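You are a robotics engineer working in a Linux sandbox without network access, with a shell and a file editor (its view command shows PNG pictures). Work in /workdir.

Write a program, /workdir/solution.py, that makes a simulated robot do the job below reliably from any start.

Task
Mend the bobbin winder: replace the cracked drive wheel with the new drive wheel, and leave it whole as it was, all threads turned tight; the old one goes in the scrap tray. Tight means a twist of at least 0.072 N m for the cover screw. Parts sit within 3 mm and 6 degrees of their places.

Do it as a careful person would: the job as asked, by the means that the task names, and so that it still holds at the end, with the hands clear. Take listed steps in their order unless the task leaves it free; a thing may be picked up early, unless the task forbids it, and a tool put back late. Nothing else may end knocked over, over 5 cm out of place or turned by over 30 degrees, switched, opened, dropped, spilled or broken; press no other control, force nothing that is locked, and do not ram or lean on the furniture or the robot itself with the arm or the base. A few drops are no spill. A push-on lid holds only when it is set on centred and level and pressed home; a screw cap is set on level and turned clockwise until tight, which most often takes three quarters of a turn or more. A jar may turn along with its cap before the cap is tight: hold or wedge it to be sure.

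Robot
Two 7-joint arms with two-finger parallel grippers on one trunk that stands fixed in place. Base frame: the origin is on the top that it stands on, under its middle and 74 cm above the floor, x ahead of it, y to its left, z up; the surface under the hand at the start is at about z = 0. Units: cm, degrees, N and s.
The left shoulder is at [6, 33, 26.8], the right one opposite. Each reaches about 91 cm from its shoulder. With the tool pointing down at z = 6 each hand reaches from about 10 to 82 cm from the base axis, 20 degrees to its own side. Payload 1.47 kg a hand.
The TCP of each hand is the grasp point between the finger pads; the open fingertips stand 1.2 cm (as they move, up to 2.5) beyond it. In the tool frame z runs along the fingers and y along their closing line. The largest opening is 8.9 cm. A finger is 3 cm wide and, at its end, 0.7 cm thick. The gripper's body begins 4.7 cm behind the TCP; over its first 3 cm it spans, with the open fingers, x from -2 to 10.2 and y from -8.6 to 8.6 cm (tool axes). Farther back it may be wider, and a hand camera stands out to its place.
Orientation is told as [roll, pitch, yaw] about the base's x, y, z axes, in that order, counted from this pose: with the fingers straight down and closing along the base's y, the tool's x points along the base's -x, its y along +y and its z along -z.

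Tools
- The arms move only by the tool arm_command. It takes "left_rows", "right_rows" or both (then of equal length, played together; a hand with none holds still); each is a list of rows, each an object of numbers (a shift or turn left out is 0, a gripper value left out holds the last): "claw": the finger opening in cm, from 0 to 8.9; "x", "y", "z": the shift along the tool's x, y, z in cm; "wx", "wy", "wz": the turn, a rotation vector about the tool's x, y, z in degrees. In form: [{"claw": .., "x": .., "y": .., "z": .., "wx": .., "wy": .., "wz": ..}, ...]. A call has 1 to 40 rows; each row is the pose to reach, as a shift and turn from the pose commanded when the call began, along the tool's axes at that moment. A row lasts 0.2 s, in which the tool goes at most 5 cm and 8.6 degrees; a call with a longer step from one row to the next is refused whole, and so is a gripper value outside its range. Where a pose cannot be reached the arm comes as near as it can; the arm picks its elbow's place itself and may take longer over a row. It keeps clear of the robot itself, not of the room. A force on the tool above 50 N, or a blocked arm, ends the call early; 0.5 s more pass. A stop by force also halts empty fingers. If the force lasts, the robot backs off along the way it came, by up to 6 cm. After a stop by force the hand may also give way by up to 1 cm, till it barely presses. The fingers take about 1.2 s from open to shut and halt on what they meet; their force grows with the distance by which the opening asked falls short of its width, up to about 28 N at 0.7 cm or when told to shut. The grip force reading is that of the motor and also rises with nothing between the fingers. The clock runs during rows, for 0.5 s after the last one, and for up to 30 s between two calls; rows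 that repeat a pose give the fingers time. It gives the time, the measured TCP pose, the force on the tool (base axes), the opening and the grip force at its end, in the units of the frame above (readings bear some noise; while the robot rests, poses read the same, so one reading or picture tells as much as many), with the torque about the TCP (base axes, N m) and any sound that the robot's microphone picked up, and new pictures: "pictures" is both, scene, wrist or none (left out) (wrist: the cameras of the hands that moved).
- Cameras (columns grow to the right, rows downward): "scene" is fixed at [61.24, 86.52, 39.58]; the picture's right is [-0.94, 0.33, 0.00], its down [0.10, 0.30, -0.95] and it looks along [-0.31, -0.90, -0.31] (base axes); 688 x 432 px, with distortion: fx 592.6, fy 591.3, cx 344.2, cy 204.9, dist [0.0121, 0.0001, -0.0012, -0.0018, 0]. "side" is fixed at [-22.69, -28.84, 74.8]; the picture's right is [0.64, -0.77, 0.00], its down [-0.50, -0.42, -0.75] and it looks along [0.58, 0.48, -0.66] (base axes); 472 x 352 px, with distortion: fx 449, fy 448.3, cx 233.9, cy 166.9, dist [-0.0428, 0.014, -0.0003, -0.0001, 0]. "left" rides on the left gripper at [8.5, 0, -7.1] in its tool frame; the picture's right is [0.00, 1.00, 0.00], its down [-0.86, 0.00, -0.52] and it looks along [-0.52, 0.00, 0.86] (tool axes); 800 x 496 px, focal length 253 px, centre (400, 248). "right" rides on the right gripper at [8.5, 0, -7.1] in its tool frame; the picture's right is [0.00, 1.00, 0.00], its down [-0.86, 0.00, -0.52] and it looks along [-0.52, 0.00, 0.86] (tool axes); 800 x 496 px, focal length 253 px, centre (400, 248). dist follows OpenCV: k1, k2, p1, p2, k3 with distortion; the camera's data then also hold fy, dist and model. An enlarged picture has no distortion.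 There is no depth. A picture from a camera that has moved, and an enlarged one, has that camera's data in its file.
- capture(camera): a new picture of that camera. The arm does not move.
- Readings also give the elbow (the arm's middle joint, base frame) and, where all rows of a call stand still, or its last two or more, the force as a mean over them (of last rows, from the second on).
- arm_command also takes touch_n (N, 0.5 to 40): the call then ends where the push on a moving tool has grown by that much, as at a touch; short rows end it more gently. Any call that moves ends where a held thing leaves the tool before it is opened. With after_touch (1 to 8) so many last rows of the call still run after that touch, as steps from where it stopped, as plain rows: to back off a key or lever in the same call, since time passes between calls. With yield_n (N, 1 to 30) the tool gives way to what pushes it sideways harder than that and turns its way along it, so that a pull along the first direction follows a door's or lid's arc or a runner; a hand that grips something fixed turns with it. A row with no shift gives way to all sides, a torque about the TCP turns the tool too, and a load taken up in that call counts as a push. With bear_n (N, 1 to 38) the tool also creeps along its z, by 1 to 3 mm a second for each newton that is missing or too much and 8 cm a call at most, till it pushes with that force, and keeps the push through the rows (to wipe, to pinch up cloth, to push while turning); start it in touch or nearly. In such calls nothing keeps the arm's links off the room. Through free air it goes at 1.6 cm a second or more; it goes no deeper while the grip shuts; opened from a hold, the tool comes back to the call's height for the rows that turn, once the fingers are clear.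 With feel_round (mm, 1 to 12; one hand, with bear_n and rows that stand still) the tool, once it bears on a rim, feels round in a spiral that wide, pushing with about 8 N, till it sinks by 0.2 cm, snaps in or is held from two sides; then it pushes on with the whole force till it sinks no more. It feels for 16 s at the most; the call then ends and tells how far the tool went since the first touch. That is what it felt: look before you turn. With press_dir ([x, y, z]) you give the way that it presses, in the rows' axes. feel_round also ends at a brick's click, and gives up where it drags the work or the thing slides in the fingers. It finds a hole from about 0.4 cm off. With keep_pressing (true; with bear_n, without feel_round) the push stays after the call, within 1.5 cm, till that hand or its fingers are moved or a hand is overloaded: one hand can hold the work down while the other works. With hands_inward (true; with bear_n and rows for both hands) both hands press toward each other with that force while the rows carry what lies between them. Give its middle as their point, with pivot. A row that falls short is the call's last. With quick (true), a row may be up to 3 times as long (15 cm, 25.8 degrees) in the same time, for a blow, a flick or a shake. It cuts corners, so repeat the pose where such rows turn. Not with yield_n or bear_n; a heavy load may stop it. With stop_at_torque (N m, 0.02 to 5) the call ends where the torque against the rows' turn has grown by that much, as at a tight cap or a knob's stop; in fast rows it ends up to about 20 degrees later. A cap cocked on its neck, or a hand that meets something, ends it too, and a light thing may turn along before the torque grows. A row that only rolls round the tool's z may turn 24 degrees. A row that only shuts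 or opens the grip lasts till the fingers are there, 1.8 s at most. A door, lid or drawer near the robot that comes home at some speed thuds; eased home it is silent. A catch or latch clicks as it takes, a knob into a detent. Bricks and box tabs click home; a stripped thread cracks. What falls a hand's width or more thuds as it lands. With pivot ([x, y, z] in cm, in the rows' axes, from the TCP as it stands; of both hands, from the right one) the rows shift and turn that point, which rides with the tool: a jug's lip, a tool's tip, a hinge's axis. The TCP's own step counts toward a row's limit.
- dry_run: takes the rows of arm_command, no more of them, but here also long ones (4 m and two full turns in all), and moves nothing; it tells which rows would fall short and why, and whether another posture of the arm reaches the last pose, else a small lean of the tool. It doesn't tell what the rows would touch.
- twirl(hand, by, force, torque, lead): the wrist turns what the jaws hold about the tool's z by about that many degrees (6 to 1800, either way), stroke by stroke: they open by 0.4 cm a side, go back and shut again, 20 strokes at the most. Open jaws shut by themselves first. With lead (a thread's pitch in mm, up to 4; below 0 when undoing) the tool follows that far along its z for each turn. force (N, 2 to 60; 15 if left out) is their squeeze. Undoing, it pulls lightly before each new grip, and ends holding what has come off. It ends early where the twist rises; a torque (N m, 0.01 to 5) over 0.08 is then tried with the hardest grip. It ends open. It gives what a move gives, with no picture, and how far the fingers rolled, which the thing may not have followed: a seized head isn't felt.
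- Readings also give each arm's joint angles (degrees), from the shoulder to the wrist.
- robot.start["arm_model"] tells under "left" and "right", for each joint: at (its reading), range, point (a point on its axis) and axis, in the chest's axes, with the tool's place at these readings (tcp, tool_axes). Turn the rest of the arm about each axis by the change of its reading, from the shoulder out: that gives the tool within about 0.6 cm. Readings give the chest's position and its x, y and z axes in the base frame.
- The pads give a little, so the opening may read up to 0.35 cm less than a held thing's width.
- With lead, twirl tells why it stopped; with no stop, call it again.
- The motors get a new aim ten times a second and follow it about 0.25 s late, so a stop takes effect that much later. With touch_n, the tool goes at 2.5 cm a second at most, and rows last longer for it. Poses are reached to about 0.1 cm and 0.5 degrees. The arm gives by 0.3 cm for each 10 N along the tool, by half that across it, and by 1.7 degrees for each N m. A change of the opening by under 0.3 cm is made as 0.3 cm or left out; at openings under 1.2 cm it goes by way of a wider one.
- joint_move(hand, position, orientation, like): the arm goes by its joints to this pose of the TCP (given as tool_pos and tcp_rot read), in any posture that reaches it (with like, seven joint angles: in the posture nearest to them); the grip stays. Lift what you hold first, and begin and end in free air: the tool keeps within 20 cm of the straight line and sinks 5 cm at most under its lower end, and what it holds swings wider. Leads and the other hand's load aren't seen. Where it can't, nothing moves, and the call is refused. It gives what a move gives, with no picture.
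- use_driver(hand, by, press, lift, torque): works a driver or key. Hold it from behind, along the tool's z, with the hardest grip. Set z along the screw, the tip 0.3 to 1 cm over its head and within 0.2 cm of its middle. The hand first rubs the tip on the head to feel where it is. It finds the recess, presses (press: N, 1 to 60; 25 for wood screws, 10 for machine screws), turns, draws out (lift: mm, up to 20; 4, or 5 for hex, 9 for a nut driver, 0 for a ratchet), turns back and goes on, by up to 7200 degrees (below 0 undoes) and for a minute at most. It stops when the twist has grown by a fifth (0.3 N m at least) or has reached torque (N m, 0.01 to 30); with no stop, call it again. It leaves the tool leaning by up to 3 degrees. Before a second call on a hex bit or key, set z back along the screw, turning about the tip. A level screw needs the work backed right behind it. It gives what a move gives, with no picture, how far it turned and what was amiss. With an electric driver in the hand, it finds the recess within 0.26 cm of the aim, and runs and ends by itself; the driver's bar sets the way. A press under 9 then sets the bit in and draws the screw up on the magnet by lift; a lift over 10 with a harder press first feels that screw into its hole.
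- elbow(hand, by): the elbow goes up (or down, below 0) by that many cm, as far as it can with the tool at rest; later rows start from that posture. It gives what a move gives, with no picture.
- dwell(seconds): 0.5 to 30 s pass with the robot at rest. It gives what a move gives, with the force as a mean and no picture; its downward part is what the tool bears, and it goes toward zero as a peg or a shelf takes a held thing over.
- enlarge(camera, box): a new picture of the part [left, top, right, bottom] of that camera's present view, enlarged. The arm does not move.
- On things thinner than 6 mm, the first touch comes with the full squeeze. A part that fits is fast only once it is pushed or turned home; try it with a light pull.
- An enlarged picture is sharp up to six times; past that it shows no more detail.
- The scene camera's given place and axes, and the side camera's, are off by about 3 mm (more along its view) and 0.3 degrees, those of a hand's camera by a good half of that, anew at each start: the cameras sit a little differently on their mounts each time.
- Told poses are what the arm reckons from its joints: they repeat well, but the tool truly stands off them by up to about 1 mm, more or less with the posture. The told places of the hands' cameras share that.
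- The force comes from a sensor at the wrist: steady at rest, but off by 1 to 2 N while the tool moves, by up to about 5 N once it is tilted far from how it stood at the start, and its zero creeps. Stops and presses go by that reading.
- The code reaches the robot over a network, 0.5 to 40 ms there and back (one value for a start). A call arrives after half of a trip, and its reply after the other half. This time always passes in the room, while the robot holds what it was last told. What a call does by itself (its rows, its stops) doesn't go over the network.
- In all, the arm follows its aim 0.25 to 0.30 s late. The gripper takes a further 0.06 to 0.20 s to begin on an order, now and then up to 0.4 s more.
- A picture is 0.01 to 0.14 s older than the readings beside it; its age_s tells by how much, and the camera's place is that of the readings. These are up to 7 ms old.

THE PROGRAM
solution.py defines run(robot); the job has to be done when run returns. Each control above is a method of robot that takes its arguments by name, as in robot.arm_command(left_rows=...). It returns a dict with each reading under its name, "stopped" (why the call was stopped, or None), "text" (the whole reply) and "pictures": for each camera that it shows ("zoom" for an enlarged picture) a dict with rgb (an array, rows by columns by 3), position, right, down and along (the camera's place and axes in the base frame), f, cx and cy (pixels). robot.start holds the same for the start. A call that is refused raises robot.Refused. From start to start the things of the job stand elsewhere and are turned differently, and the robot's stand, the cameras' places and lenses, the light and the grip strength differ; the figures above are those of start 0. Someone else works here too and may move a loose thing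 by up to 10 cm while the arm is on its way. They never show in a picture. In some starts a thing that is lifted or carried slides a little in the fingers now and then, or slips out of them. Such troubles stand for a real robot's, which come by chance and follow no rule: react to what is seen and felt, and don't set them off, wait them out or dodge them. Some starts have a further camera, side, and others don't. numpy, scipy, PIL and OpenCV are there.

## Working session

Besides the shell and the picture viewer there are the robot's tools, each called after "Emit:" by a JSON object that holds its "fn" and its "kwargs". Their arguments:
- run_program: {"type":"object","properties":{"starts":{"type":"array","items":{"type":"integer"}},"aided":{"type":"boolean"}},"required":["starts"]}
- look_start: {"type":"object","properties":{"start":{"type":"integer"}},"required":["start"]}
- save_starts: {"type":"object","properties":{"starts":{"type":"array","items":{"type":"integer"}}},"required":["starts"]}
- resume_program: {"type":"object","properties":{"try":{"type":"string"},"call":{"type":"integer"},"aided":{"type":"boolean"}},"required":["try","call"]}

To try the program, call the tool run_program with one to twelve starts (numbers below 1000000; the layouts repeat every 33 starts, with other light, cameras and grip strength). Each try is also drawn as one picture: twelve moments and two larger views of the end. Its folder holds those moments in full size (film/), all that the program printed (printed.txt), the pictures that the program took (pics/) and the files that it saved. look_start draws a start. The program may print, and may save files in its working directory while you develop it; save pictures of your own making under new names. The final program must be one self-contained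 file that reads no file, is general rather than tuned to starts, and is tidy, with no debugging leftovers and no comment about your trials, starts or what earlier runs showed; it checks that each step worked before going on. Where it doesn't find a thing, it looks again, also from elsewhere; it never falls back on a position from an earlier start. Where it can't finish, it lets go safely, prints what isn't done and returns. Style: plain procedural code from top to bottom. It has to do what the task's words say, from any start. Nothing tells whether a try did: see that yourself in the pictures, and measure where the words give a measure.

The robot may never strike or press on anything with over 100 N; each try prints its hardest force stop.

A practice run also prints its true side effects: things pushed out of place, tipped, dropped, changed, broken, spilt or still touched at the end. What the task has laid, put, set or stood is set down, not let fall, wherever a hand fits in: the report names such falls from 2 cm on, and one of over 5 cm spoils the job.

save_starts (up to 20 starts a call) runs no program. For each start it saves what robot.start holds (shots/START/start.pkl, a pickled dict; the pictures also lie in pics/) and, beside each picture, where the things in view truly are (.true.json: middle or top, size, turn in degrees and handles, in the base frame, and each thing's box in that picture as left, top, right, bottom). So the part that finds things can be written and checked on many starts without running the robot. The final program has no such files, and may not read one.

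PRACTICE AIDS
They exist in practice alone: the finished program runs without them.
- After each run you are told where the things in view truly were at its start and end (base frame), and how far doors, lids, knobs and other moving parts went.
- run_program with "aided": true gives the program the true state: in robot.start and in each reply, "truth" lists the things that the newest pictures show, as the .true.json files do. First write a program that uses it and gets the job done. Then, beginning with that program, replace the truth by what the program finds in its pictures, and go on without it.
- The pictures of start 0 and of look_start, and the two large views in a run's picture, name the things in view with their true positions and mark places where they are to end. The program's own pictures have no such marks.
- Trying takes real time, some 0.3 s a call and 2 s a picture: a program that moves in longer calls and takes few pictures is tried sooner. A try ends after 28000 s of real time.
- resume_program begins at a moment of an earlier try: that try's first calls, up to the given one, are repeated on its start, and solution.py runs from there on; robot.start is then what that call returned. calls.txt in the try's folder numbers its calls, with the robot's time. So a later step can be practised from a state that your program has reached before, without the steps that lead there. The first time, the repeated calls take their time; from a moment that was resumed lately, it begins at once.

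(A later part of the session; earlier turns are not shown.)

```bash
cd /workdir; sed -n 471,900p src/p4.py; cat dev.py; cat x3.py
```

```text
    for aside in sorted(grid(ROUND, 0.3, 0.15).reshape(-1, 3), key=np.linalg.norm)[:21]:
        play('right', [(at_height(aim['right'][0], at[2] + 1.3), axes), (at + aside + 1.3 * UP, axes)])
        move((at + aside, axes), shift=0.1, touch_n=3)
        if tool_pose()[0][2] < at[2] + 0.3:
            return let_go(name, 'cover', compose(pose_of('cover'), HUNG[name][1:]))
    raise Mishap(f'the {name} does not go into its hole')


def screws_to_posts():
    """Look at the held cover over the winder.

    Gives for each screw the way from its hole to its post, how far its head is off the hole, and how clearly it shows.
    """
    slacks = {'winder': (0.2, 0.2, 0.1, 0.5, 0.5, 1), 'body': FIXED, 'cover': (0.1, 0.05, 0.03, 0.3, 0.7, 0.5)}
    share, changes = best_fit(close_up(['cover']), slacks, 0.4 * np.array(NUDGES), 0.9)
    if share < FAIR_MATCH:
        raise Mishap('cannot see how the cover lies over the winder')
    at, axes = pose_of('winder', changes)
    posts = [at + axes @ [x, 0, POST_TOP] for x in SCREWS.values()]
    found = []
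    for name in SCREWS:
        head, axes = pose_of(name, changes)
        way = min((post - head + SCREW_LENGTH * axes[:, 2] for post in posts), key=np.linalg.norm)
        found.append((way, *best_shift(close_up([name]), name, grid(ROUND, 0.36, 0.015).reshape(-1, 3), changes)))
    adopt({'winder': changes['winder'] * (1, 1, 0, 0, 0, 1)})
    return map(np.array, zip(*found))


def screws_enter(clearness):
    """Creep down with the cover for as long as both screws are seen to stay upright. Returns whether they got in."""
    for _ in range(8):
        move(raised(aim['right'], -0.12), shift=0.04)
        ways, offs, after = screws_to_posts()
        if max(map(span, ways, offs)) > 0.27 or np.any(after - 1 < 0.72 * (clearness - 1)):
            return False
        if ways[:, 2].min() > 0.27:
            return True
    return False


def lower_cover(goal):
    """Line up the cover's screws with their posts, let them enter, and set the cover down."""
    if move(raised(goal, 1.15), shift=0.2, touch_n=4) and aim['right'][0][2] > goal[0][2] + 1.6:
        raise Mishap('the cover catches on its way down')
    width = now['right_width']
    for count in range(20):
        if abs(now['right_width'] - width) > 0.05 or span(aim['right'][0], goal[0]) > 0.6:
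            break
        ways, offs, clearness = screws_to_posts()
        way = (ways - 0.3 * offs).mean(0)
        line = pose_of('first screw')[0] - pose_of('second screw')[0]
        swing = wrap(heading(line + ways[0] - ways[1]) - heading(line))
        over = aim['right'][0] + way + 0.18 * UP, spin(swing * (abs(swing) > 0.3)) @ aim['right'][1]
        lined_up = span(way, ZERO) < 0.04 + 0.004 * count and abs(swing) < 0.5 + 0.04 * count and way[2] > -0.35
        if lined_up and screws_enter(clearness):
            pose = at_height(aim['right'][0], goal[0][2]), aim['right'][1]
            move(raised(pose, 0.25), shift=0.03)
            move(raised(pose, -0.3), shift=0.1, touch_n=7)
            return
        play('right', [raised(aim['right'], 0.4)] + [raised(over, z) for z in (0.5, 0.5, 0.3, 0.15, 0)])
    raise Mishap('the screws do not enter their posts')


def seat(name):
    """Put the held part onto the spindle, or the screwdriver into its stand."""
    support, top = ('stand', STAND_TOP) if name == 'driver' else ('winder', SPINDLE_TIP)

    def options():
        yaws = yaws_on(support, *((0, -25, 25) if name == 'new wheel' else range(0, 180, 20)))
        if name in ('cover', 'driver') and slant() > -45:     # the same way round as before, if that can be done
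            yaws = yaws_on(support, twisted[name])[:1 if now['mishaps'] < 3 else 2]
        return stances(pose_of(support)[0], (0,), yaws)

    def goal(yaw, _):
        return carry_pose(at_height(pose_of(support)[0], SEAT[name]), square_to(support, yaw) if name == 'cover' else yaw)
    entry = top - SEAT[name]
    back = {'cover': 9, 'new wheel': 2.5}.get(name, -0.1 * slant())
    option = approach(support, goal, options, GRIP[name][2], entry + 4, back)
    travel([raised(goal(*option), entry + 2.5)])
    check_hold()
    move(raised(goal(*option), entry + 1))
    slack = {'collar': 1.0, 'driver': 1.0, 'cover': 0.7}.get(name, 0.35)
    make_reachable(raised(goal(*option), -0.5))
    if name == 'cover':
        lower_cover(goal(*option))
    else:
        feel_in(goal(*option), slack)
    at = pose_of(name)[0]
    if at[2] - SEAT[name] > slack:
        raise Mishap(f'the {name} does not go down to its seat')
    let_go(name, support, (at_height(pose_of(support)[0], at[2] if name == 'collar' else SEAT[name]),
                           pose_of(support)[1]))
    del twisted[name]
    if name == 'cover':
        for part, x in SCREWS.items():
            where[part] = 'winder', np.array([x, 0, HEAD_FREE]), LEVEL
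            unwound[part] = THREAD


# ---------------------------------------------------------------- the collar

def way_to_hold(angle, yaw):
    """Poses of the leaning left hand, from beside the winder till its shut fingers are on the cover."""
    at, axes = pose_of('winder')
    tool = attitude(yaw, -45)
    hold = at + axes @ spin(angle) @ [4.3, 0, 8.4] - tool @ [1.5, 0, fingertip(0)]
    return [(hold + spin(yaw) @ [-back, 0, up], tool) for back, up in ((8, 5), (4, 3.5), (0, 1.5), (0, 0))]


def pull_plans():
    """Ways for the left hand to hold the winder down that leave the right hand room to pull.

    Each is the left hand's way, the right hand's stance, and where the right hand waits meanwhile.
    """
    at, axes = pose_of('winder')
    holds = [(angle, veer, heading(axes[:, 0]) + angle + veer + 180)
             for angle in (28, -28, 152, -152) for veer in (0, -20, 20, -40, 40, -55, 55)]

    def effort(hold):
        _, veer, yaw = hold
        return abs(abs(roll_at('left', at, yaw)) - 135) + 0.5 * abs(roll_at('right', at, yaw + 180)) + 1.2 * abs(veer)
    for angle, _, yaw in sorted(holds, key=effort):
        way = way_to_hold(angle, yaw)
        left = all(has_room(pose, 0, 'winder') for pose in way) and route('left', way[0], way[1:])
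        for stance in stances(at, (0,), yaw + np.arange(140, 221, 10)) if left else ():
            pose = grasp_pose('collar', *stance)
            left_tips = (carried(hand_points(0)[0], way[3:]) - pose[0]) @ pose[1]
            right = (box_distance(left_tips, ROUND, (1.5, 3.3)).min() > 0.45 and has_room(pose, 4.8, 'winder')
                     and route('right', raised(pose, 10), [pose]))
            if right and reachable(('left', left + way[1:]), ('right', right + [pose])):
                yield way, stance, aim['right']
            elif right and reachable(('right', right), ('left', left + way[1:]), ('right', [pose])):
                yield way, stance, right[-1]


def pull_collar():
    """Pull the collar off the spindle while the left hand holds the winder down."""
    def goal(yaw, lean):
        return grasp_pose('collar', yaw, lean)
    if now['mishaps']:
        approach('winder', goal, lambda: grasp_options('collar'), GRIP['collar'][2], 8.0)
    azimuth = heading(pose_of('winder')[0] - BASE['right'])
    travel(lookout(azimuth - aside, 36, 0, 28) for aside in (60, 45, 30))
    way, stance, waiting = pick(pull_plans(), 'the left hand cannot get at the winder to hold it down')
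    travel([waiting], claw=GRIP['collar'][2])
    travel(way[:1], 'left')
    try:
        if play('left', steps(aim['left'], way[1:3])):
            raise Mishap('the left hand was stopped on its way to the winder')
        if not press('left', 30) or np.linalg.norm(tool_pose('left')[0] - way[3][0]) > 0.8:
            raise Mishap('the left hand does not bear on the cover')
        grip('collar', goal(*approach('winder', goal, lambda: [stance], GRIP['collar'][2], 10.0)))
        move(raised(aim['right'], 3.8), shift=0.25)
        if pose_of('collar')[0][2] < SPINDLE_TIP:
            raise Mishap('the collar does not come off')
        move(raised(aim['right'], 6))
    finally:
        move(raised(tool_pose('left'), 2.0), 'left')
        play('left', steps(aim['left'], way[1::-1]))
    travel([waiting])
    rest_left()


def press_collar():
    """Press the collar home with the fingertips."""
    def goal(yaw, lean):
        return at_height(pose_of('winder')[0], pose_of('collar')[0][2] + 0.89 + fingertip(1.2)), attitude(yaw, lean)
    option = approach('winder', goal, lambda: stances(pose_of('winder')[0]), 1.3, 6.0)
    move(raised(goal(*option), 0.8))
    press('right', 39)
    move(raised(goal(*option), 6.0), claw=4.8)
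    where['collar'] = 'winder', SEAT['collar'] * UP, LEVEL
    if not measure('winder', collar=(0.01, 0.01, 0.4, 0, 0, 0)) or where['collar'][1][2] > SEAT['collar'] + 0.15:
        raise Mishap('the collar is not home')


# ---------------------------------------------------------------- the screws

def turning(goal, first, last, rise=0.0):
    """Poses that turn the hand about a screw from one yaw to another, and rise by so much on the way."""
    shares = np.linspace(0, 1, int(abs(last - first) / 23) + 2)[1:]
    return [raised(goal(first + share * (last - first), 0), share * rise) for share in shares]


def roll(poses, claw=None):
    """Set the fingers, if an opening is given, and then turn the hand through these poses."""
    stopped = play('right', [aim['right']] * (claw is not None) + steps(aim['right'], poses, 6, 25), claw, quick=True)
    if stopped and SLIPPED not in stopped:
        raise Mishap('the hand was stopped while it turned a screw')


def go_over(name, goal):
    """Bring the hand over a screw, with its wrist free to turn either way. Returns its yaw."""
    def options():
        at = pose_of(name)[0]
        return sorted(stances(at), key=lambda stance: abs(roll_at('right', at, stance[0])))
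    yaw, _ = approach('winder', goal, options, GRIP[in_hand() or name][2], 3.5)
    call('elbow', hand='right', by=30)
    return yaw


def feel_head():
    """Touch the screw under the hand with shut fingers, and draw back. Returns the fingertips' height on it."""
    set_claw(0)
    move(raised(aim['right'], -1.7), shift=0.1, touch_n=3)
    height = tool_pose()[0][2] - fingertip(0)
    move(raised(aim['right'], 3.0))
    return height


def spin_screw(name, target):
    """Turn a screw with the fingertips, stroke after stroke, until it is unwound by the target angle."""
    width, _, opening = GRIP[name]
    way, shift = 1 if target > 0 else -1, np.zeros(3)

    def goal(yaw, _):
        return at_height(pose_of(name)[0], COVER_TOP + fingertip(opening)) + shift, attitude(yaw)
    yaw = middle = go_over(name, goal)
    move(raised(goal(yaw, 0), 1.3))
    move(raised(goal(yaw, 0), -0.4), shift=0.15, touch_n=3)
    shift[2] = aim['right'][0][2] - 0.02 - goal(yaw, 0)[0][2]
    if abs(shift[2]) > 0.25:
        raise Mishap(f'the fingers do not get down round the {name}')
    first, last = (yaw + side * next((by for by in (120, 90, 60, 30)
                                      if reachable(('right', turning(goal, yaw, yaw + side * (by + 10))))), 0)
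                   for side in (-way, way))
    for _ in range(40):
        end = yaw + way * np.clip(way * (target - unwound[name]), 0, way * (last - yaw))
        for poses, claw in (([], 0), (turning(goal, yaw, end, PITCH * (end - yaw) / 360), None)):
            roll(poses, claw)
            held = abs(now['right_width'] - width) < 0.2
            shift[:2] += held * (tool_pose()[0] - goal(yaw, 0)[0])[:2]
        end = (yaw + end) / 2 + wrap(yaw_of(tool_pose()[1]) - (yaw + end) / 2)
        unwound[name] += (end - yaw) * (1 if held else 0.5)
        if way * (target - unwound[name]) < 20:
            break
        roll([raised(pose, 0.2) for pose in turning(goal, end, first)] + [goal(first, 0)], opening)
        yaw = first
    roll([raised(pose, 0.2) for pose in turning(goal, end, middle)] + [raised(goal(middle, 0), 1.5)], opening)
    top = COVER_TOP + feel_head() - goal(yaw, 0)[0][2] + fingertip(opening)
    is_up = top > (HEAD_TIGHT + HEAD_FREE) / 2
    where[name] = 'winder', np.array([SCREWS[name], 0, HEAD_FREE if is_up else HEAD_TIGHT]), LEVEL
    if is_up != (way > 0):
        unwound[name] = 0 if way > 0 else THREAD
        raise Mishap(f'the {name} does not turn with the fingers')


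def drive(name, angle):
    """Turn a screw with the screwdriver by this angle at most, or in till it is tight. Returns the last twist."""
    def goal(yaw, _):
        return carry_pose(pose_of(name)[0], yaw)

    def twist():
        return now['right_wrist_torque'][2] - twist_at_rest

    def turn_by(by):
        roll([raised(goal(heading(pose_of('driver')[1][:, 0]) + by, 0), -RECESS - PRESS)])
    yaw = go_over(name, goal)
    check_hold()
    travel([raised(goal(yaw - angle / 4, 0), 1.2)])
    twist_at_rest = now['right_wrist_torque'][2]
    move(raised(goal(yaw - angle / 4, 0), -RECESS - PRESS), shift=0.2, touch_n=4)
    if pose_of('driver')[0][2] > pose_of(name)[0][2] + 0.25:
        raise Mishap(f'the screwdriver does not get down to the {name}')
    turned = 0
    while turned < abs(angle) and twist() < TIGHT:
        by = 4 if twist() > 0.06 else 10
        turn_by(by * np.sign(angle))
        turned += by
    reached = twist()
    for _ in range(10):
        if abs(twist()) > 0.035:    # a twisted tip sticks in the screw
            turn_by(3 * np.sign(twist()))
    if move(raised(aim['right'], 0.5), shift=0.15) or move(raised(aim['right'], 3.5), shift=0.3, touch_n=6):
        raise Mishap(f'the screwdriver sticks in the {name}')
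    return reached


def undo(name):
    """Turn a screw out of its thread, and leave it standing in the cover. A stiff one needs the screwdriver first."""
    if now['mishaps'] and not unwound[name]:
        get('driver')
        drive(name, 160)
        get(None)
    spin_screw(name, THREAD + 120)


def run_in(name):
    spin_screw(name, -60)


def tighten(name):
    if drive(name, -160) < TIGHT:
        raise Mishap(f'the {name} is not tight yet')


# ---------------------------------------------------------------- the job

def get(name):
    """Have this thing upright in the hand, or nothing. First put right whatever stands in the way of that."""
    for _ in range(16):
        if in_hand() and (in_hand() != name or abs(slant()) > 8):
            put_away()
        if now.pop('stuck', None) == 'cover':
            for part in SCREWS:
                unwound[part] -= 360
                attempt(None, undo, part)
        if in_hand() == name:
            return
        fallen = [part for part in SCREWS if where[part][0] == 'table']
        if fallen and is_known(fallen[0]):
            take(fallen[0])
        elif fallen:        # it may lie under the cover
            take('cover')
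            if in_hand():
                park('cover', 12)
        elif name == 'collar' and where[name][0] == 'winder':
            pull_collar()
        else:
            take(name)
    raise Mishap(f'cannot get a good hold of the {name}')


def put_away():
    name = in_hand()
    if name not in (*SCREWS, 'driver') or not -110 < slant() < 25:
        park(name)
    elif name in SCREWS:
        hang(name)
    else:
        seat(name)


def recover():
    """After a mishap: get the right hand clear, and take a fresh hold of what it has."""
    name = in_hand()
    if not name:
        set_claw(min(8.8, now['right_width'] + 3))
    move(raised(aim['right'], np.clip(25 - aim['right'][0][2], 0, 5)), touch_n=10)
    call('elbow', hand='right', by=30)
    if name and name != 'driver':
        park(name)
    if 'body' in where and aim['left'][0][2] < 30:
        travel(lookout(azimuth, 36, 0, 28) for azimuth in (0, -20, 20, -40))
        rest_left()


def attempt(thing, action, part=None):
    """Take a thing and do something with it; after a mishap, try again."""
    for count in range(TRIES):
        now['mishaps'] = count
        try:
            get(thing)
            return action(*filter(None, [part or thing]))
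        except Mishap as mishap:
            if count == TRIES - 1:
                raise
            print(f'Trying again: {mishap}.')
            try:
                recover()
            except Mishap as another:
                print(f'Also, {another}.')


def give_up():
    """Put down what the right hand holds, and take the hand clear."""
    for put in (seat, park) if in_hand() == 'driver' else (park, park):
        try:
            if in_hand():
                put(in_hand())
        except Mishap as mishap:
            print(f'Also, {mishap}.')
    if in_hand():
        move(raised(aim['right'], -pose_of(in_hand())[0][2]), shift=0.5, touch_n=4)
        attach(in_hand(), 'table')
    set_claw(min(8.8, now['right_width'] + 2))
    move(raised(aim['right'], 8.0), touch_n=10)


STEPS = [
    ('find the things', None, survey),
    ('measure the winder', None, calibrate),
    ('take the bobbin off', 'bobbin', park),
    ('pull the collar off', 'collar', park),
    ('undo the first screw', None, undo, 'first screw'),
    ('undo the second screw', None, undo, 'second screw'),
    ('take the cover off', 'cover', park),
    ('lay the cracked wheel in the scrap tray', 'old wheel', scrap),
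    ('fit the new wheel', 'new wheel', seat),
    ('put the cover on', 'cover', seat),
    ('run the first screw in', None, run_in, 'first screw'),
    ('run the second screw in', None, run_in, 'second screw'),
    ('tighten the first screw', 'driver', tighten, 'first screw'),
    ('tighten the second screw', 'driver', tighten, 'second screw'),
    ('put the screwdriver back', 'driver', seat),
    ('put the collar on', 'collar', seat),
    ('press the collar home', None, press_collar),
    ('put the bobbin on', 'bobbin', seat),
]


def run(robot):
    now.update(robot.start, robot=robot)
    for k, (_, *step) in enumerate(STEPS):
        try:
            attempt(*step)
        except Mishap as mishap:
            give_up()
            print(f'Stopped: {mishap}. Not done:', '; '.join(later[0] for later in STEPS[k:]) + '.')
            return
    move(raised(aim['right'], 8.0))
    print('The bobbin winder is mended.')


# ================================================================ development layer
import pickle as _pk, time as _time, traceback as _tb
np.set_printoptions(precision=2, suppress=True, linewidth=220)
_log = open('log.txt', 'w'); _n = [0]; _calls = [0]
def L(*a):
    print('%6.1f #%d' % (now.get('time_s', 0), _calls[0]), *a, file=_log); _log.flush()
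def _truth(names=None):
    return [(t['name'][-9:], t.get('centre'), t['yaw'], t.get('tilt')) for t in now.get('truth') or [] if 'centre' in t and (not names or any(n in t['name'] for n in names))]
_call = call
def call(control, **a):
    _call(control, **a); _calls[0] += 1
    if control == 'arm_command':
        h = 'left' if 'left_rows' in a else 'right'
        extra = [l for l in now['text'].split('\n') if not l.startswith(('left', 'right', 'chest', 'time', 'stopped', 'taken'))]
        L('   ', h[0], len(a[h + '_rows']), {k: v for k, v in a.items() if 'rows' not in k and k != 'press_dir'} or '', now[h + '_tool_pos'], now[h + '_tcp_rot'], 'F', now[h + '_ft_force'], 'T', now[h + '_wrist_torque'][2], 'w', now[h + '_width'], 'el', round(now[h + '_elbow'][2]), 'J7', round(now[h + '_joint angles'][6]),
          ('held', pose_of(in_hand())[0]) if in_hand() else '', (now['stopped'] or '').replace('the force on the tool changed by as much as was asked; the commanded', 'TOUCH#').split('#')[0][:150], extra or '')
    elif control == 'elbow': L('    elbow', now[a['hand'] + '_elbow'])
_follow = follow_aim
def follow_aim(hand, poses, stopped, pressed):
    at, axes = tool_pose(hand); _follow(hand, poses, stopped, pressed)
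    if not stopped and (np.linalg.norm(at - poses[-1][0]) > .15 and np.linalg.norm(force(hand)) < 2.5): L('        OFF', at - poses[-1][0], rotvec(poses[-1][1].T @ axes))
_reach = reachable
class _Robot:
    def __init__(s, r): s.r = r; s.last = ''
    def __getattr__(s, k): return getattr(s.r, k)
    def dry_run(s, **a):
        try: out = s.r.dry_run(**a); s.last = out['text']; return out
        except s.r.Refused as e: s.last = 'REFUSED ' + str(e); raise
def reachable(*legs):
    ok = _reach(*legs); _calls[0] += 1
    if not ok:
        t = ' '.join(now['robot'].last.split()); t = t[t.find('('):][:90] if '(' in t else t[:150]
        L('      unreachable', [(h[0], len(p)) for h, p in legs], legs[0][1][-1][0], round(yaw_of(legs[0][1][-1][1])), t)
    return ok
def _store(p, tag):
    if 'id' not in p:
        _n[0] += 1; p['id'] = '%03d_%s' % (_n[0], tag.replace(' ', '_'))
        q = {k: v for k, v in p.items() if k not in ('tone', 'colours', 'rgb')}
        q.update(png=cv2.imencode('.png', p['rgb'])[1], where=dict(where), mount=mount.copy(), state={k: v for k, v in now.items() if k.startswith(('right', 'left'))}, truth=now.get('truth'))
        _pk.dump(q, open(p['id'] + '.pkl', 'wb'))
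    return p['id']
_fit = fit
def fit(pictures, slacks, *a, **k):
    ids = [_store(p, list(slacks)[0]) for p in pictures]
    c, s = _fit(pictures, slacks, *a, **k)
    L('  fit', ids[-1], *(a or ''), {n: round(float(v), 2) for n, v in s.items()}, *[(n, v[:6 if np.abs(v[3:]).max() > .01 else 3]) for n, v in c.items() if np.abs(v).max() > .02])
    _pk.dump((slacks, c), open(ids[-1] + '.fit%d' % (slacks[list(slacks)[0]][2] > .5), 'wb'))
    return c, s
_search = search
def search(pictures, name, *a, **k):
    ids = [_store(p, 'wide') for p in pictures]; s, pose = _search(pictures, name, *a, **k)
    L('  search', name, ids[-1], round(s, 2), pose[0], round(heading(pose[1][:, 0]))); return s, pose
_measure = measure
def measure(name, **k):
    ok = _measure(name, **k)
    L('  measured', name, ok, pose_of(name)[0], round(heading(pose_of(name)[1][:, 0]), 1), [round(float(where[s][1][2]), 2) for s in SCREWS], _truth(['cover', 'collar', 'bobbin', 'wheel'] if name == 'winder' else [name.split()[-1]])); return ok
_stp = screws_to_posts
def screws_to_posts():
    ways, offs, q = _stp(); L('  POSTS', *ways, *offs[:, :2], q, [t[3] for t in _truth(['cover screw'])]); return ways, offs, q
_bs = best_shift
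def best_shift(picture, name, *a, **k):
    _store(picture, name); return _bs(picture, name, *a, **k)
_fh = feel_head
def feel_head():
    h = _fh(); L('  HEAD', round(h, 2)); return h
_attempt = attempt
_marks = []
def attempt(*step):
    L('STEP', step[0], step[1].__name__, step[2:]); _marks.append(round(now['time_s']))
    if STOP_AT and len(_marks) > STOP_AT: raise Mishap('(dev stop)')
    _pk.dump(dict(where=dict(where), mount=mount.copy(), aim=dict(aim), step=len(_marks) - 1, twisted=dict(twisted), unwound=dict(unwound)), open('step%02d.state' % (len(_marks) - 1), 'wb'))
    return _attempt(*step)
_recover = recover
def recover():
    L('MISHAP', _tb.format_exc().splitlines()[-1])
    now['robot'].capture(camera='scene'); _calls[0] += 1
    now['truth'] = now['robot'].capture(camera='right').get('truth'); _calls[0] += 1
    L('   truth', _truth()); print('  t', now['time_s'], 'step', len(_marks) - 1); _recover()
_run = run
def run(robot):
    t0 = _time.process_time()
    try: _run(_Robot(robot))
    except Exception: L(_tb.format_exc()); print(_tb.format_exc()[-200:])
    L('END', _marks); print('t', now['time_s'], 'cpu', round(_time.process_time() - t0))
STOP_AT = 0
def resume(folder, step):
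    global STEPS
    import glob
    st = _pk.load(open('/workdir/runs/%s/step%02d.state' % (folder, step), 'rb'))
    where.update({k.replace('pins', 'body'): v for k, v in st['where'].items()}); mount[:] = st['mount']; aim.update(st['aim']); twisted.update(st.get('twisted', {})); unwound.update(st.get('unwound', {}))
    for f in sorted(glob.glob('/workdir/runs/%s/00[1-5]_wide.pkl' % folder)):
        p = _pk.load(open(f, 'rb')); p['rgb'] = cv2.imdecode(p['png'], 1); views.append(p)
    _marks.extend([0] * step); STEPS = STEPS[step:]
# ---- injected drops
DROPS = {}      # thing -> list of lift numbers at which the fingers are opened on the way
SEED = 0
_lifts = {}; _armed = []
_grip = grip
def grip(name, pose):
    _grip(name, pose); _armed.clear()
    if abs(slant()) < 8 and now['mishaps'] == 0:
        _lifts[name] = _lifts.get(name, 0) + 1
        if _lifts[name] in DROPS.get(name, ()): _armed.append(name)
_play = play
def play(hand, poses, claw=None, **o):
    if _armed and hand == 'right' and o.get('quick') and len(poses) > 3 and in_hand() == _armed[0]:
        name = _armed.pop(); rng = np.random.default_rng(int(abs(now['robot'].start['right_tool_pos'][0]) * 100) + len(name) + SEED + _lifts[name])
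        k = min(len(poses), int(rng.integers(2, 8))); part = poses[:k + 2]
        rows = as_rows(hand, part)
        for r in rows[k - 1:]: r['claw'] = min(8.8, now['right_width'] + 1.5)
        call('arm_command', right_rows=rows, quick=True); aim[hand] = tool_pose()
        L('DROP', name, k); _play(hand, [aim[hand]], 0)
    return _play(hand, poses, claw, **o)
_rec = recognise
def recognise(name, at):
    global L
    keep = L; L = lambda *a: None; t0 = _time.process_time()
    try: ok = _rec(name, at)
    finally: L = keep
    p, ax = pose_of(name); lo, hi = bounds(name, LEVEL)
    _pk.dump((name, at), open('%03d.rec' % _n[0], 'wb'))
    L('  RECOG', _n[0], name, at, ok, *((p + ax @ (lo + hi) / 2, round(tilt_of(ax))) if ok else ''), [t[1::2] for t in _truth([name.split()[-1] if name in SCREWS else name.replace('new ', 'new drive ').replace('old ', 'cracked drive ')]) if t[0][-4:] == name[-4:]], 'cpu %.1f' % (_time.process_time() - t0)); return ok
_strays = strays
def strays(picture, name):
    t0 = _time.process_time(); r = _strays(picture, name); L('  STRAYS', _store(picture, 'wide'), name, len(r), *r[:4], 'cpu %.1f' % (_time.process_time() - t0)); return r
for _f in ('take', 'park', 'drag', 'hang', 'seat', 'hunt'):
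    def _w(*a, _g=globals()[_f], _f=_f):
        L(' >', _f, *a, round(slant()) if in_hand() else ''); return _g(*a)
    globals()[_f] = _w
_run3 = run
def run(robot):
    DROPS['cover'] = [1 + int(abs(robot.start['left_tool_pos'][0]) * 100) % 2]
    _run3(robot)
```

```bash
cd /workdir; ls runs | tail -20; cat rs.sh fs.sh lg.sh; grep -n "screw" runs/055_start86/log.txt | grep "fit" | cut -c1-230 | head -30
```

```text
050_start83
051_start79
052_start67
053_start67
054_start67
055_start78
055_start79
055_start80
055_start81
055_start82
055_start84
055_start86
055_start87
056_start29
056_start5
056_start87
057_start38
057_start54
057_start62
057_start87
#!/bin/bash
# rescue view: rs.sh RUN t0 t1 [w]
./fs.sh $1 $2 $3 400 | grep -E " > |RECOG|MISHAP|DROP|unreach|STEP" | sed -E 's/ #[0-9]+//; s/<run_path>.//; s/unreachable \[\(r [0-9]+\)\]/U/; s/\(right hand\)//; s/ cpu.*//; s/([0-9]\.[0-9])[0-9]/\1/g' | awk '/ U /{u++; if(u<=1)print substr($0,1,90); next}/RECOG.*False/{f++; next}{s=""; if(u>1)s=" ("u" U)"; if(f)s=s" ("f" no)"; u=0; f=0; print s $0}' | cut -c1-${4:-150}
#!/bin/bash
# compact view: fs.sh run t0 t1 [width]
./lg.sh $1 $2 $3 400 | grep -v " fit " | sed -E 's/\[?stops so far.*//; s/^ *([0-9]+)\.[0-9]/\1/; s/touch_n: /t/; s/stopped in row/row/; s/ T / T/; s/ w / w/; s/ el / e/; s/ J7 / J/; s/\(held \((.*)\)\)/h\1/' | cut -c1-${4:-170}
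#!/bin/bash
# lg.sh run_start from_time to_time [width]
awk -v a=$2 -v b=$3 '$1+0>=a && $1+0<=b' runs/$1/log.txt | grep -v ' OFF ' | sed -e "s/{'quick': True}/Q/; s/array//g; s/'//g; s/  */ /g; s/, / /g; s/\[ /[/g; s/first screw/s1/g; s/second screw/s2/g; s/(right hand): //" | cut -c1-${4:-190}
18:  18.5 #15   fit 005_winder [0. 0. 0.] {'winder': 0.5, 'body': 0.57, 'old wheel': 0.0, 'cover': 0.43, 'collar': 0.5, 'bobbin': 0.34, 'first screw': 0.67, 'second screw': 0.55, 'all': 0.49, 'count': 276.0} ('winder', array([-0.0
19:  18.5 #15   fit 005_winder [0.5 0.  0. ] {'winder': 0.31, 'body': 0.25, 'old wheel': 0.0, 'cover': 0.31, 'collar': 0.32, 'bobbin': 0.34, 'first screw': 0.33, 'second screw': 0.59, 'all': 0.35, 'count': 198.0} ('winder', array(
20:  18.5 #15   fit 005_winder [-0.5  0.   0. ] {'winder': 0.21, 'body': 0.18, 'old wheel': 0.0, 'cover': 0.22, 'collar': 0.49, 'bobbin': 0.27, 'first screw': 0.71, 'second screw': 0.21, 'all': 0.33, 'count': 190.0} ('winder', arr
21:  18.5 #15   fit 005_winder [0.  0.5 0. ] {'winder': 0.19, 'body': 0.52, 'old wheel': 0.0, 'cover': 0.45, 'collar': 0.39, 'bobbin': 0.38, 'first screw': 0.39, 'second screw': 0.32, 'all': 0.39, 'count': 216.0} ('winder', array(
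22:  18.5 #15   fit 005_winder [ 0.  -0.5  0. ] {'winder': 0.86, 'body': 1.0, 'old wheel': 0.0, 'cover': 1.0, 'collar': 0.9, 'bobbin': 0.97, 'first screw': 0.77, 'second screw': 0.87, 'all': 0.92, 'count': 517.0} ('winder', array(
26:  27.6 #22   fit 006_winder [0. 0. 0.] {'winder': 0.95, 'body': 1.0, 'old wheel': 0.0, 'cover': 1.0, 'collar': 0.89, 'bobbin': 0.97, 'first screw': 0.77, 'second screw': 0.91, 'all': 0.93, 'count': 522.0} ('winder', array([-0. 
27:  27.6 #22   fit 007_winder [0. 0. 0.] {'winder': 0.9, 'body': 1.0, 'old wheel': 0.0, 'cover': 0.89, 'collar': 0.94, 'bobbin': 0.86, 'first screw': 0.81, 'second screw': 0.78, 'all': 0.87, 'count': 475.0} ('winder', array([ 0.1
28:  27.6 #22   fit 008_winder [0. 0. 0.] {'winder': 0.88, 'body': 1.0, 'old wheel': 0.0, 'cover': 0.95, 'collar': 0.95, 'bobbin': 0.97, 'first screw': 0.79, 'second screw': 0.81, 'all': 0.91, 'count': 517.0} ('winder', array([0.0
29:  27.6 #22   fit 008_winder {'winder': 0.9, 'body': 0.97, 'old wheel': 0.0, 'cover': 0.96, 'collar': 0.92, 'bobbin': 0.94, 'first screw': 0.8, 'second screw': 0.85, 'all': 0.91, 'count': 1520.0} ('cover', array([ 0.03, -0.01, -
33:  33.4 #26   fit 009_winder [0. 0. 0.] {'winder': 0.9, 'body': 0.94, 'old wheel': 0.0, 'cover': 1.0, 'collar': 0.96, 'bobbin': 0.95, 'first screw': 0.74, 'second screw': 0.94, 'all': 0.93, 'count': 520.0} ('winder', array([ 0. 
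62:  69.7 #64   fit 011_winder [0. 0. 0.] {'winder': 0.8, 'body': 0.97, 'old wheel': 0.0, 'cover': 0.89, 'collar': 0.86, 'first screw': 0.85, 'second screw': 0.71, 'all': 0.85, 'count': 443.0} ('winder', array([ 0.01,  0.03,  0.  
82:  98.5 #90   fit 013_winder [0. 0. 0.] {'winder': 0.92, 'body': 1.0, 'old wheel': 0.0, 'cover': 0.98, 'first screw': 0.78, 'second screw': 0.74, 'all': 0.89, 'count': 347.0} ('winder', array([ 0.01,  0.01,  0.  , -0.  ,  0.  , 
123: 185.8 #132   fit 014_winder [0. 0. 0.] {'winder': 0.93, 'body': 0.89, 'old wheel': 0.0, 'cover': 0.94, 'first screw': 0.0, 'second screw': 0.81, 'all': 0.89, 'count': 225.0} ('winder', array([-0.01, -0.09,  0.  , -0.  ,  0.  
166: 274.1 #175   fit 015_winder [0. 0. 0.] {'winder': 0.85, 'body': 0.78, 'old wheel': 0.0, 'cover': 0.87, 'first screw': 0.82, 'second screw': 0.69, 'all': 0.81, 'count': 331.0} ('winder', array([-0.01,  0.05,  0.01, -0.  , -0. 
197: 329.8 #212   fit 025_cover [0. 0. 0.] {'cover': 0.9, 'first screw': 0.88, 'second screw': 0.0, 'all': 0.9, 'count': 180.0} ('cover', array([-0.03,  0.03, -0.  ,  0.  , -0.  ,  0.14])) ('first screw', array([0.01, 0.02, 0.16])
210: 349.4 #229   fit 029_cover [0. 0. 0.] {'cover': 0.49, 'first screw': 0.54, 'second screw': 0.84, 'all': 0.59, 'count': 178.0} ('cover', array([-0.02,  0.04, -0.01, -0.66, -0.28,  0.93])) ('first screw', array([-0.  , -0.01, -
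211: 349.4 #229   fit 029_cover [0.5 0.  0. ] {'cover': 0.36, 'first screw': 0.54, 'second screw': 0.54, 'all': 0.45, 'count': 138.0} ('cover', array([ 0.23,  0.07, -0.  , -1.34, -0.16,  0.74])) ('first screw', array([-0.  , -0.02
212: 349.4 #229   fit 029_cover [-0.5  0.   0. ] {'cover': 0.28, 'first screw': 0.42, 'second screw': 0.53, 'all': 0.38, 'count': 115.0} ('cover', array([-0.43, -0.04, -0.  , -0.17, -0.1 ,  0.75])) ('second screw', array([-0.01, -
213: 349.4 #229   fit 029_cover [0.  0.5 0. ] {'cover': 0.48, 'first screw': 0.86, 'second screw': 0.49, 'all': 0.58, 'count': 175.0} ('cover', array([-0.07,  0.26,  0.02,  0.24,  0.73,  1.  ])) ('first screw', array([ 0.01, -0.01
214: 349.4 #229   fit 029_cover [ 0.  -0.5  0. ] {'cover': 0.47, 'first screw': 0.46, 'second screw': 0.49, 'all': 0.47, 'count': 143.0} ('cover', array([ 0.07, -0.33,  0.01, -0.  ,  0.52,  0.8 ]))
216: 349.4 #230   fit 030_first_screw [ 0.59 -0.03  0.05] {'first screw': 0.59, 'all': 0.59, 'count': 46.0} ('first screw', array([ 0.55, -0.05,  0.03,  0.67,  0.77,  0.  ]))
217: 349.4 #230   fit 030_first_screw [0. 0. 0.] {'first screw': 0.49, 'all': 0.49, 'count': 38.0} ('first screw', array([ 0.02, -0.06, -0.  , -0.27,  0.47, -0.  ]))
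218: 349.4 #231   fit 031_second_screw [-0.04  0.08 -0.01] {'second screw': 0.74, 'all': 0.74, 'count': 58.0} ('second screw', array([-0.04,  0.07, -0.  , -0.36,  0.59, -0.  ]))
221: 352.5 #236   fit 032_first_screw [0. 0. 0.] {'first screw': 0.19, 'all': 0.19, 'count': 15.0} ('first screw', array([-0.01, -0.18,  0.  , -0.09, -0.01,  0.02]))
222: 352.5 #236   fit 032_first_screw [0.5 0.  0. ] {'first screw': 0.23, 'all': 0.23, 'count': 18.0} ('first screw', array([-0.01, -0.18,  0.  , -0.1 , -0.05,  0.05]))
223: 352.5 #236   fit 032_first_screw [-0.5  0.   0. ] {'first screw': 0.31, 'all': 0.31, 'count': 24.0} ('first screw', array([-0.06, -0.19,  0.  , -0.11,  0.01,  0.01]))
224: 352.5 #236   fit 032_first_screw [0.  0.5 0. ] {'first screw': 0.2, 'all': 0.2, 'count': 17.0} ('first screw', array([-0.11,  0.56, -0.  , -0.27,  0.12, -0.04]))
225: 352.5 #236   fit 032_first_screw [ 0.  -0.5  0. ] {'first screw': 0.24, 'all': 0.24, 'count': 19.0} ('first screw', array([-0.02, -0.18,  0.  , -0.17,  0.02,  0.01]))
```

```bash
cd /workdir; for r in runs/05[5-9]*; do echo $r; grep -E "fit [0-9]+_(first|second)_screw" $r/log.txt | sed -E 's/.*#([0-9]+) +fit ([0-9]+_[a-z]+)_screw.*\{.*all.: ([0-9.]+), .count.: ([0-9.]+)\}(.*)/\1 \2 \3 \4 \5/' | cut -c1-120 | head -8; done | head -90
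```

```text
runs/055_start78
237 025_first 0.95 74.0  ('first screw', array([ 0.1 ,  0.03,  0.01,  0.38, -1.84, -0.  ]))
238 026_second 0.71 55.0  ('second screw', array([-0.  , -0.02,  0.01, -0.91,  0.3 ,  0.  ]))
261 030_first 0.28 22.0  ('first screw', array([-0.22, -0.02, -0.01, -0.67,  0.23, -0.  ]))
261 030_first 0.32 25.0  ('first screw', array([-0.22, -0.02, -0.01, -0.68,  0.21, -0.  ]))
262 031_second 0.44 34.0  ('second screw', array([-0.14, -0.04, -0.01,  0.29,  1.28, -0.  ]))
262 031_second 0.44 34.0  ('second screw', array([-0.14, -0.04, -0.01,  0.28,  1.28, -0.  ]))
315 046_first 0.83 64.0  ('first screw', array([ 0.21, -0.05, -0.37, -0.01, -0.22, -0.21]))
315 046_first 0.82 63.0  ('first screw', array([ 0.21, -0.05, -0.37, -0.01, -0.22, -0.21]))
runs/055_start79
274 029_first 0.85 66.0  ('first screw', array([ 0.  , -0.04,  0.01, -0.08, -1.55,  0.  ]))
275 030_second 0.81 63.0  ('second screw', array([-0.02, -0.08,  0.02, -0.23, -1.82, -0.  ]))
runs/055_start80
213 022_first 0.49 38.0  ('first screw', array([ 0.13, -0.03, -0.  , -0.02,  0.52,  0.  ]))
213 022_first 0.49 38.0  ('first screw', array([ 0.13, -0.03, -0.  , -0.03,  0.52,  0.  ]))
214 023_second 0.87 68.0  ('second screw', array([ 0.  , -0.03,  0.01,  0.26,  1.25, -0.  ]))
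runs/055_start81
258 025_first 0.82 64.0  ('first screw', array([ 0.12,  0.18,  0.01,  0.16, -1.46,  0.  ]))
259 026_second 0.77 60.0  ('second screw', array([-0.  ,  0.06,  0.01,  0.22, -0.64, -0.  ]))
285 030_first 0.73 57.0  ('first screw', array([-0.05,  0.01,  0.01, -0.08,  1.56, -0.  ]))
286 031_second 0.36 28.0  ('second screw', array([ 0.27,  0.03, -0.01,  0.09,  0.75, -0.  ]))
286 031_second 0.36 28.0  ('second screw', array([ 0.27,  0.03, -0.01,  0.11,  0.78, -0.  ]))
347 047_second 0.57 44.0  ('second screw', array([ 0.16, -0.01, -0.07,  0.07,  2.44,  1.17]))
347 047_second 0.38 30.0  ('second screw', array([-0.02, -0.04, -0.28, -0.01, -0.62, -0.2 ]))
347 047_second 0.46 37.0  ('second screw', array([ 0.06, -0.06, -0.72, -0.01, -0.18, -0.27]))
runs/055_start82
runs/055_start84
383 040_first 0.71 55.0  ('first screw', array([ 0.06, -0.03,  0.01,  1.1 , -0.09,  0.  ]))
384 041_second 0.81 63.0  ('second screw', array([-0.04, -0.1 ,  0.02,  0.4 , -1.74,  0.  ]))
421 048_first 0.83 65.0  ('first screw', array([ 0.05, -0.02,  0.01, -0.23, -1.39, -0.  ]))
422 049_second 0.58 45.0  ('second screw', array([-0.13, -0.01,  0.  , -0.04, -0.39,  0.  ]))
422 049_second 0.59 46.0  ('second screw', array([-0.13, -0.02,  0.  , -0.05, -0.49,  0.  ]))
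runs/055_start86
230 030_first 0.59 46.0  ('first screw', array([ 0.55, -0.05,  0.03,  0.67,  0.77,  0.  ]))
230 030_first 0.49 38.0  ('first screw', array([ 0.02, -0.06, -0.  , -0.27,  0.47, -0.  ]))
231 031_second 0.74 58.0  ('second screw', array([-0.04,  0.07, -0.  , -0.36,  0.59, -0.  ]))
236 032_first 0.19 15.0  ('first screw', array([-0.01, -0.18,  0.  , -0.09, -0.01,  0.02]))
236 032_first 0.23 18.0  ('first screw', array([-0.01, -0.18,  0.  , -0.1 , -0.05,  0.05]))
236 032_first 0.31 24.0  ('first screw', array([-0.06, -0.19,  0.  , -0.11,  0.01,  0.01]))
236 032_first 0.2 17.0  ('first screw', array([-0.11,  0.56, -0.  , -0.27,  0.12, -0.04]))
236 032_first 0.24 19.0  ('first screw', array([-0.02, -0.18,  0.  , -0.17,  0.02,  0.01]))
runs/055_start87
runs/056_start29
runs/056_start5
runs/056_start87
runs/057_start38
runs/057_start54
runs/057_start62
runs/057_start87
```

```bash
cd /workdir; ./fs.sh 055_start86 325 356 220 | head -40; cat pk.py; python3 pk.py 055_start86/029_cover 055_start86/030_first_screw 055_start84/049_second_screw 055_start84/048_first_screw
```

```text
329 #211 r 2 Q [29.5 5.85 11.22] [-0.3 0.1 -90.1] F [-0.1 -0.1 0.6] T0.0 w0.0 e55 J-29 
329 #212 measured cover True [29.43 5.89 0.01] 107.4 [3.46 3.3] [(eel cover [29.4 5.9 1.5] -73.0 0) (ver screw [28.0 10.1 2.5] -151.0 0) (ver screw [30.7 1.7 2.5] -14.0 0)]
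331 #214 r 1 Q [29.48 5.8 6.5] [0.2 -0.2 -90.0] F [-0.1 -0.3 0.5] T0.01 w0.0 e54 J-25 
333 #215 r 9 {t4} [29.53 5.83 5.35] [0.2 -0.2 -90.0] F [0.2 -0.2 0.9] T0.0 w0.0 e54 J-24 row 8 TOUCH 
337 #217 r 16 {t15} [35.18 3.9 5.33] [0.2 0.1 -89.9] F [-1.6 0.4 6.1] T0.01 w0.0 e53 J-32 
339 #218 r 2 [35.14 3.8 11.0] [0.2 -0.1 -89.9] F [-0.4 -0.3 0.3] T0.0 w0.0 e55 J-35 
339 #218 > take cover 
339 #219 STRAYS 026_wide cover 0 cpu 0.9
339 #219 > hunt cover 
341 #222 r 4 Q [29.34 5.84 28.01] [0.0 12.2 -121.0] F [0.0 -0.4 0.2] T0.0 w8.33 e56 J-6 
341 #223 STRAYS 027_wide cover 3 [34.46 4.22 0. ] [11.03 3.42 5.54] [64.25 -33.88 0. ] cpu 1.2
341 #224 RECOG 28 cover [34.46 4.22 0. ] True [34.34 4.13 1.01] 4 [([34.4 4.3 1.5] 0)] cpu 4.3
349 #228 r 7 Q [34.41 4.3 10.61] [2.5 3.6 107.1] F [0.0 -0.2 0.6] T0.0 w8.04 e54 J134 
349 #229 measured cover True [34.29 4.06 -0.44] 108.0 [3.38 3.19] [(eel cover [34.4 4.3 1.5] -73.0 0) (ver screw [33.0 8.4 2.5] -151.0 0) (ver screw [35.6 0.1 2.5] -14.0 0)]
349 #231 > take s1 
352 #235 r 6 Q [32.86 9.29 11.18] [3.5 -4.5 -140.0] F [-0.4 -0.1 0.6] T0.02 w1.99 e52 J33 
352 #236 measured s1 False [32.86 9.05 2.51] 108.1 [2.51 3.3] [(ver screw [33.0 8.4 2.5] -151.0 0) (ver screw [35.6 0.1 2.5] -14.0 0) (rewdriver [38.2 -24.0 7.8] -85.0 1)]
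352 #237 STRAYS 033_wide s1 14 [29.73 -4.05 0. ] [16.02 10.37 5.54] [0.76 -12.57 0. ] [23.11 28.27 0. ] cpu 1.0
352 #238 RECOG 34 s1 [29.73 -4.05 0. ] False [([33.0 8.4 2.5] 0) ([35.6 0.1 2.5] 0)] cpu 0.4
352 #239 RECOG 35 s1 [16.02 10.37 5.54] False [([33.0 8.4 2.5] 0) ([35.6 0.1 2.5] 0)] cpu 0.4
352 #240 RECOG 36 s1 [0.76 -12.57 0. ] False [([33.0 8.4 2.5] 0) ([35.6 0.1 2.5] 0)] cpu 0.4
352 #241 RECOG 37 s1 [23.11 28.27 0. ] False [([33.0 8.4 2.5] 0) ([35.6 0.1 2.5] 0)] cpu 0.4
352 #242 RECOG 38 s1 [17.98 -2.16 5.54] False [([33.0 8.4 2.5] 0) ([35.6 0.1 2.5] 0)] cpu 0.4
352 #243 RECOG 39 s1 [11.4 -2.65 5.54] False [([33.0 8.4 2.5] 0) ([35.6 0.1 2.5] 0)] cpu 0.4
352 #243 > hunt s1 
import sys,pickle,cv2,numpy as np
ims=[]
for f in sys.argv[1:]:
    p=pickle.load(open('/workdir/runs/'+f+'.pkl','rb')); im=cv2.imdecode(p['png'],1)[...,::-1].copy()
    cv2.putText(im,f,(5,20),0,.6,(0,0,255),2); ims.append(im)
    print(f,[(t['name'][-6:],t['centre'],t['yaw'],t['tilt']) for t in p.get('truth') or [] if t['name'] in('cover screw','wheel cover')])
if len(ims)>1 and len(ims)%2: ims.append(0*ims[0])
out=ims[0] if len(ims)==1 else np.vstack([np.hstack(ims[i:i+2]) for i in range(0,len(ims),2)])
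cv2.imwrite('/tmp/v.png',out)
055_start86/029_cover [(' cover', [34.4, 4.3, 1.5], -73.0, 0), (' screw', [33.0, 8.4, 2.5], -151.0, 0), (' screw', [35.6, 0.1, 2.5], -14.0, 0)]
055_start86/030_first_screw [(' cover', [34.4, 4.3, 1.5], -73.0, 0), (' screw', [33.0, 8.4, 2.5], -151.0, 0), (' screw', [35.6, 0.1, 2.5], -14.0, 0)]
055_start84/049_second_screw [(' cover', [32.6, 6.0, 1.5], -90.0, 0), (' screw', [32.6, 10.5, 2.5], -13.0, 0), (' screw', [33.5, 1.9, 3.3], -56.0, 78)]
055_start84/048_first_screw [(' cover', [32.6, 6.0, 1.5], -90.0, 0), (' screw', [32.6, 10.5, 2.5], -13.0, 0), (' screw', [33.5, 1.9, 3.3], -56.0, 78)]
```

View /tmp/v.png

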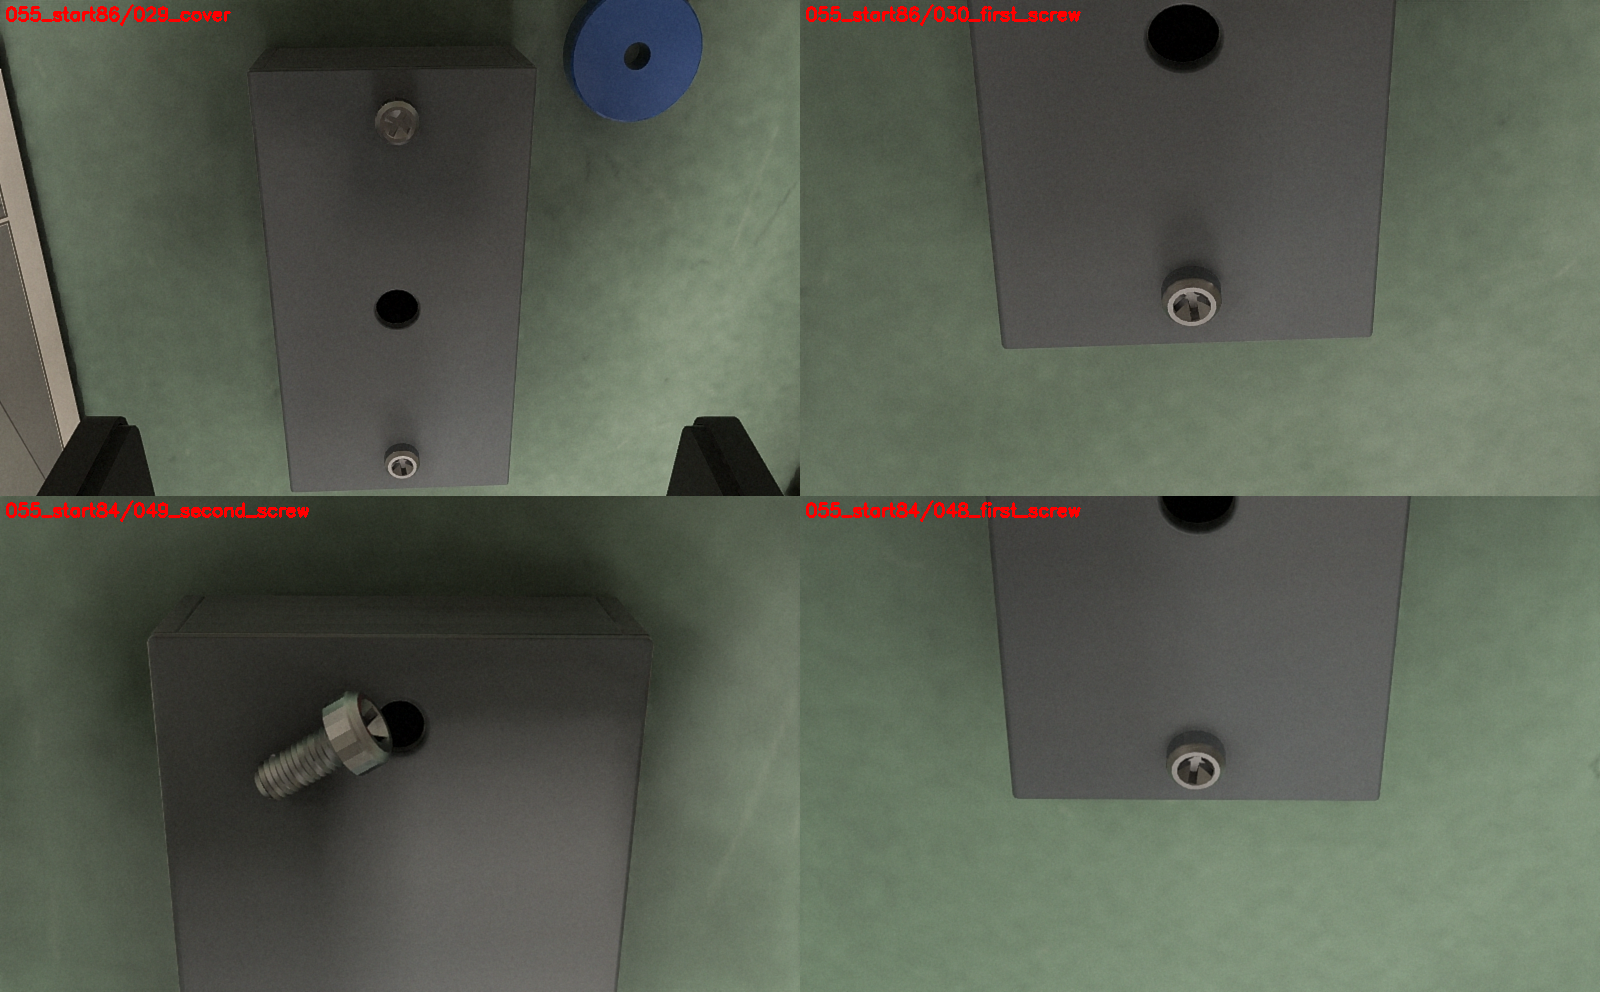

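```bash
cd /workdir; ./rs.sh 055_start79 250 420 140 | head -40; echo; ./rs.sh 055_start80 250 345 140 | head -30
```

```text
304 STEP cover park ()
304 > take cover 
323 STEP old wheel scrap ()
323 > take old wheel 
344 STEP new wheel seat ()
344 > take new wheel 
344 U [0.2 -17.8 3.6] -60 (row 14: joint 2 4 at its end (1 is at the shoulder); short by 2
 (16 U)356 > park new wheel 12
366 > take new wheel 
389 STEP cover seat ()
389 > take cover 
403 DROP cover 6
404 MISHAP Mishap: the cover slipped out of the fingers
409 > take cover 
409 RECOG 32 cover [30.8 -7.5 0. ] True [31.0 -7.6 1.7] 2 [([31.1 -7.7 2.0] 5)]
409 > drag cover 

265 STEP cover park ()
265 > take cover 
280 DROP cover 6
282 MISHAP Mishap: the cover slipped out of the fingers
287 > take cover 
287 RECOG 17 cover [33.3 -26.4 0. ] True [32.9 -26.4 1.4] 0 [([33.0 -26.5 1.5] 0)]
287 > drag cover 
303 > take cover 
303 RECOG 20 cover [34.6 -32.1 0. ] True [34.1 -31.5 1.4] 0 [([34.1 -31.6 1.5] 0)]
312 RECOG 25 s1 [29.7 -32.3 0. ] True [29.7 -32.4 0.3] 78 [([29.7 -32.4 0.3] 78) ([36.8 -35.0 2.5] 0)]
312 > take s1 
312 > drag s1 
 (3 no)316 > hunt s1 
320 RECOG 31 s1 [29.5 -32.1 0. ] True [29.6 -32.4 0.3] 78 [([29.7 -32.4 0.3] 78) ([36.8 -35.0 2.5] 0)]
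 (3 no)323 > hunt s1 
327 RECOG 37 s1 [29.7 -32.2 0. ] True [29.7 -32.4 0.3] 78 [([29.7 -32.4 0.3] 78) ([36.8 -35.0 2.5] 0)]
 (2 no)331 RECOG 41 s1 [30.6 -13.3 5.5] True [30.3 -12.7 5.9] 78 [([29.7 -32.4 0.3] 78) ([36.8 -35.0 2.5] 0)]
331 MISHAP Cramped: the hand cannot get at the s1
338 > take s1 
338 > drag s1 
338 MISHAP Cramped: the hand cannot get at the s1
344 > take s1 
344 > drag s1 
```

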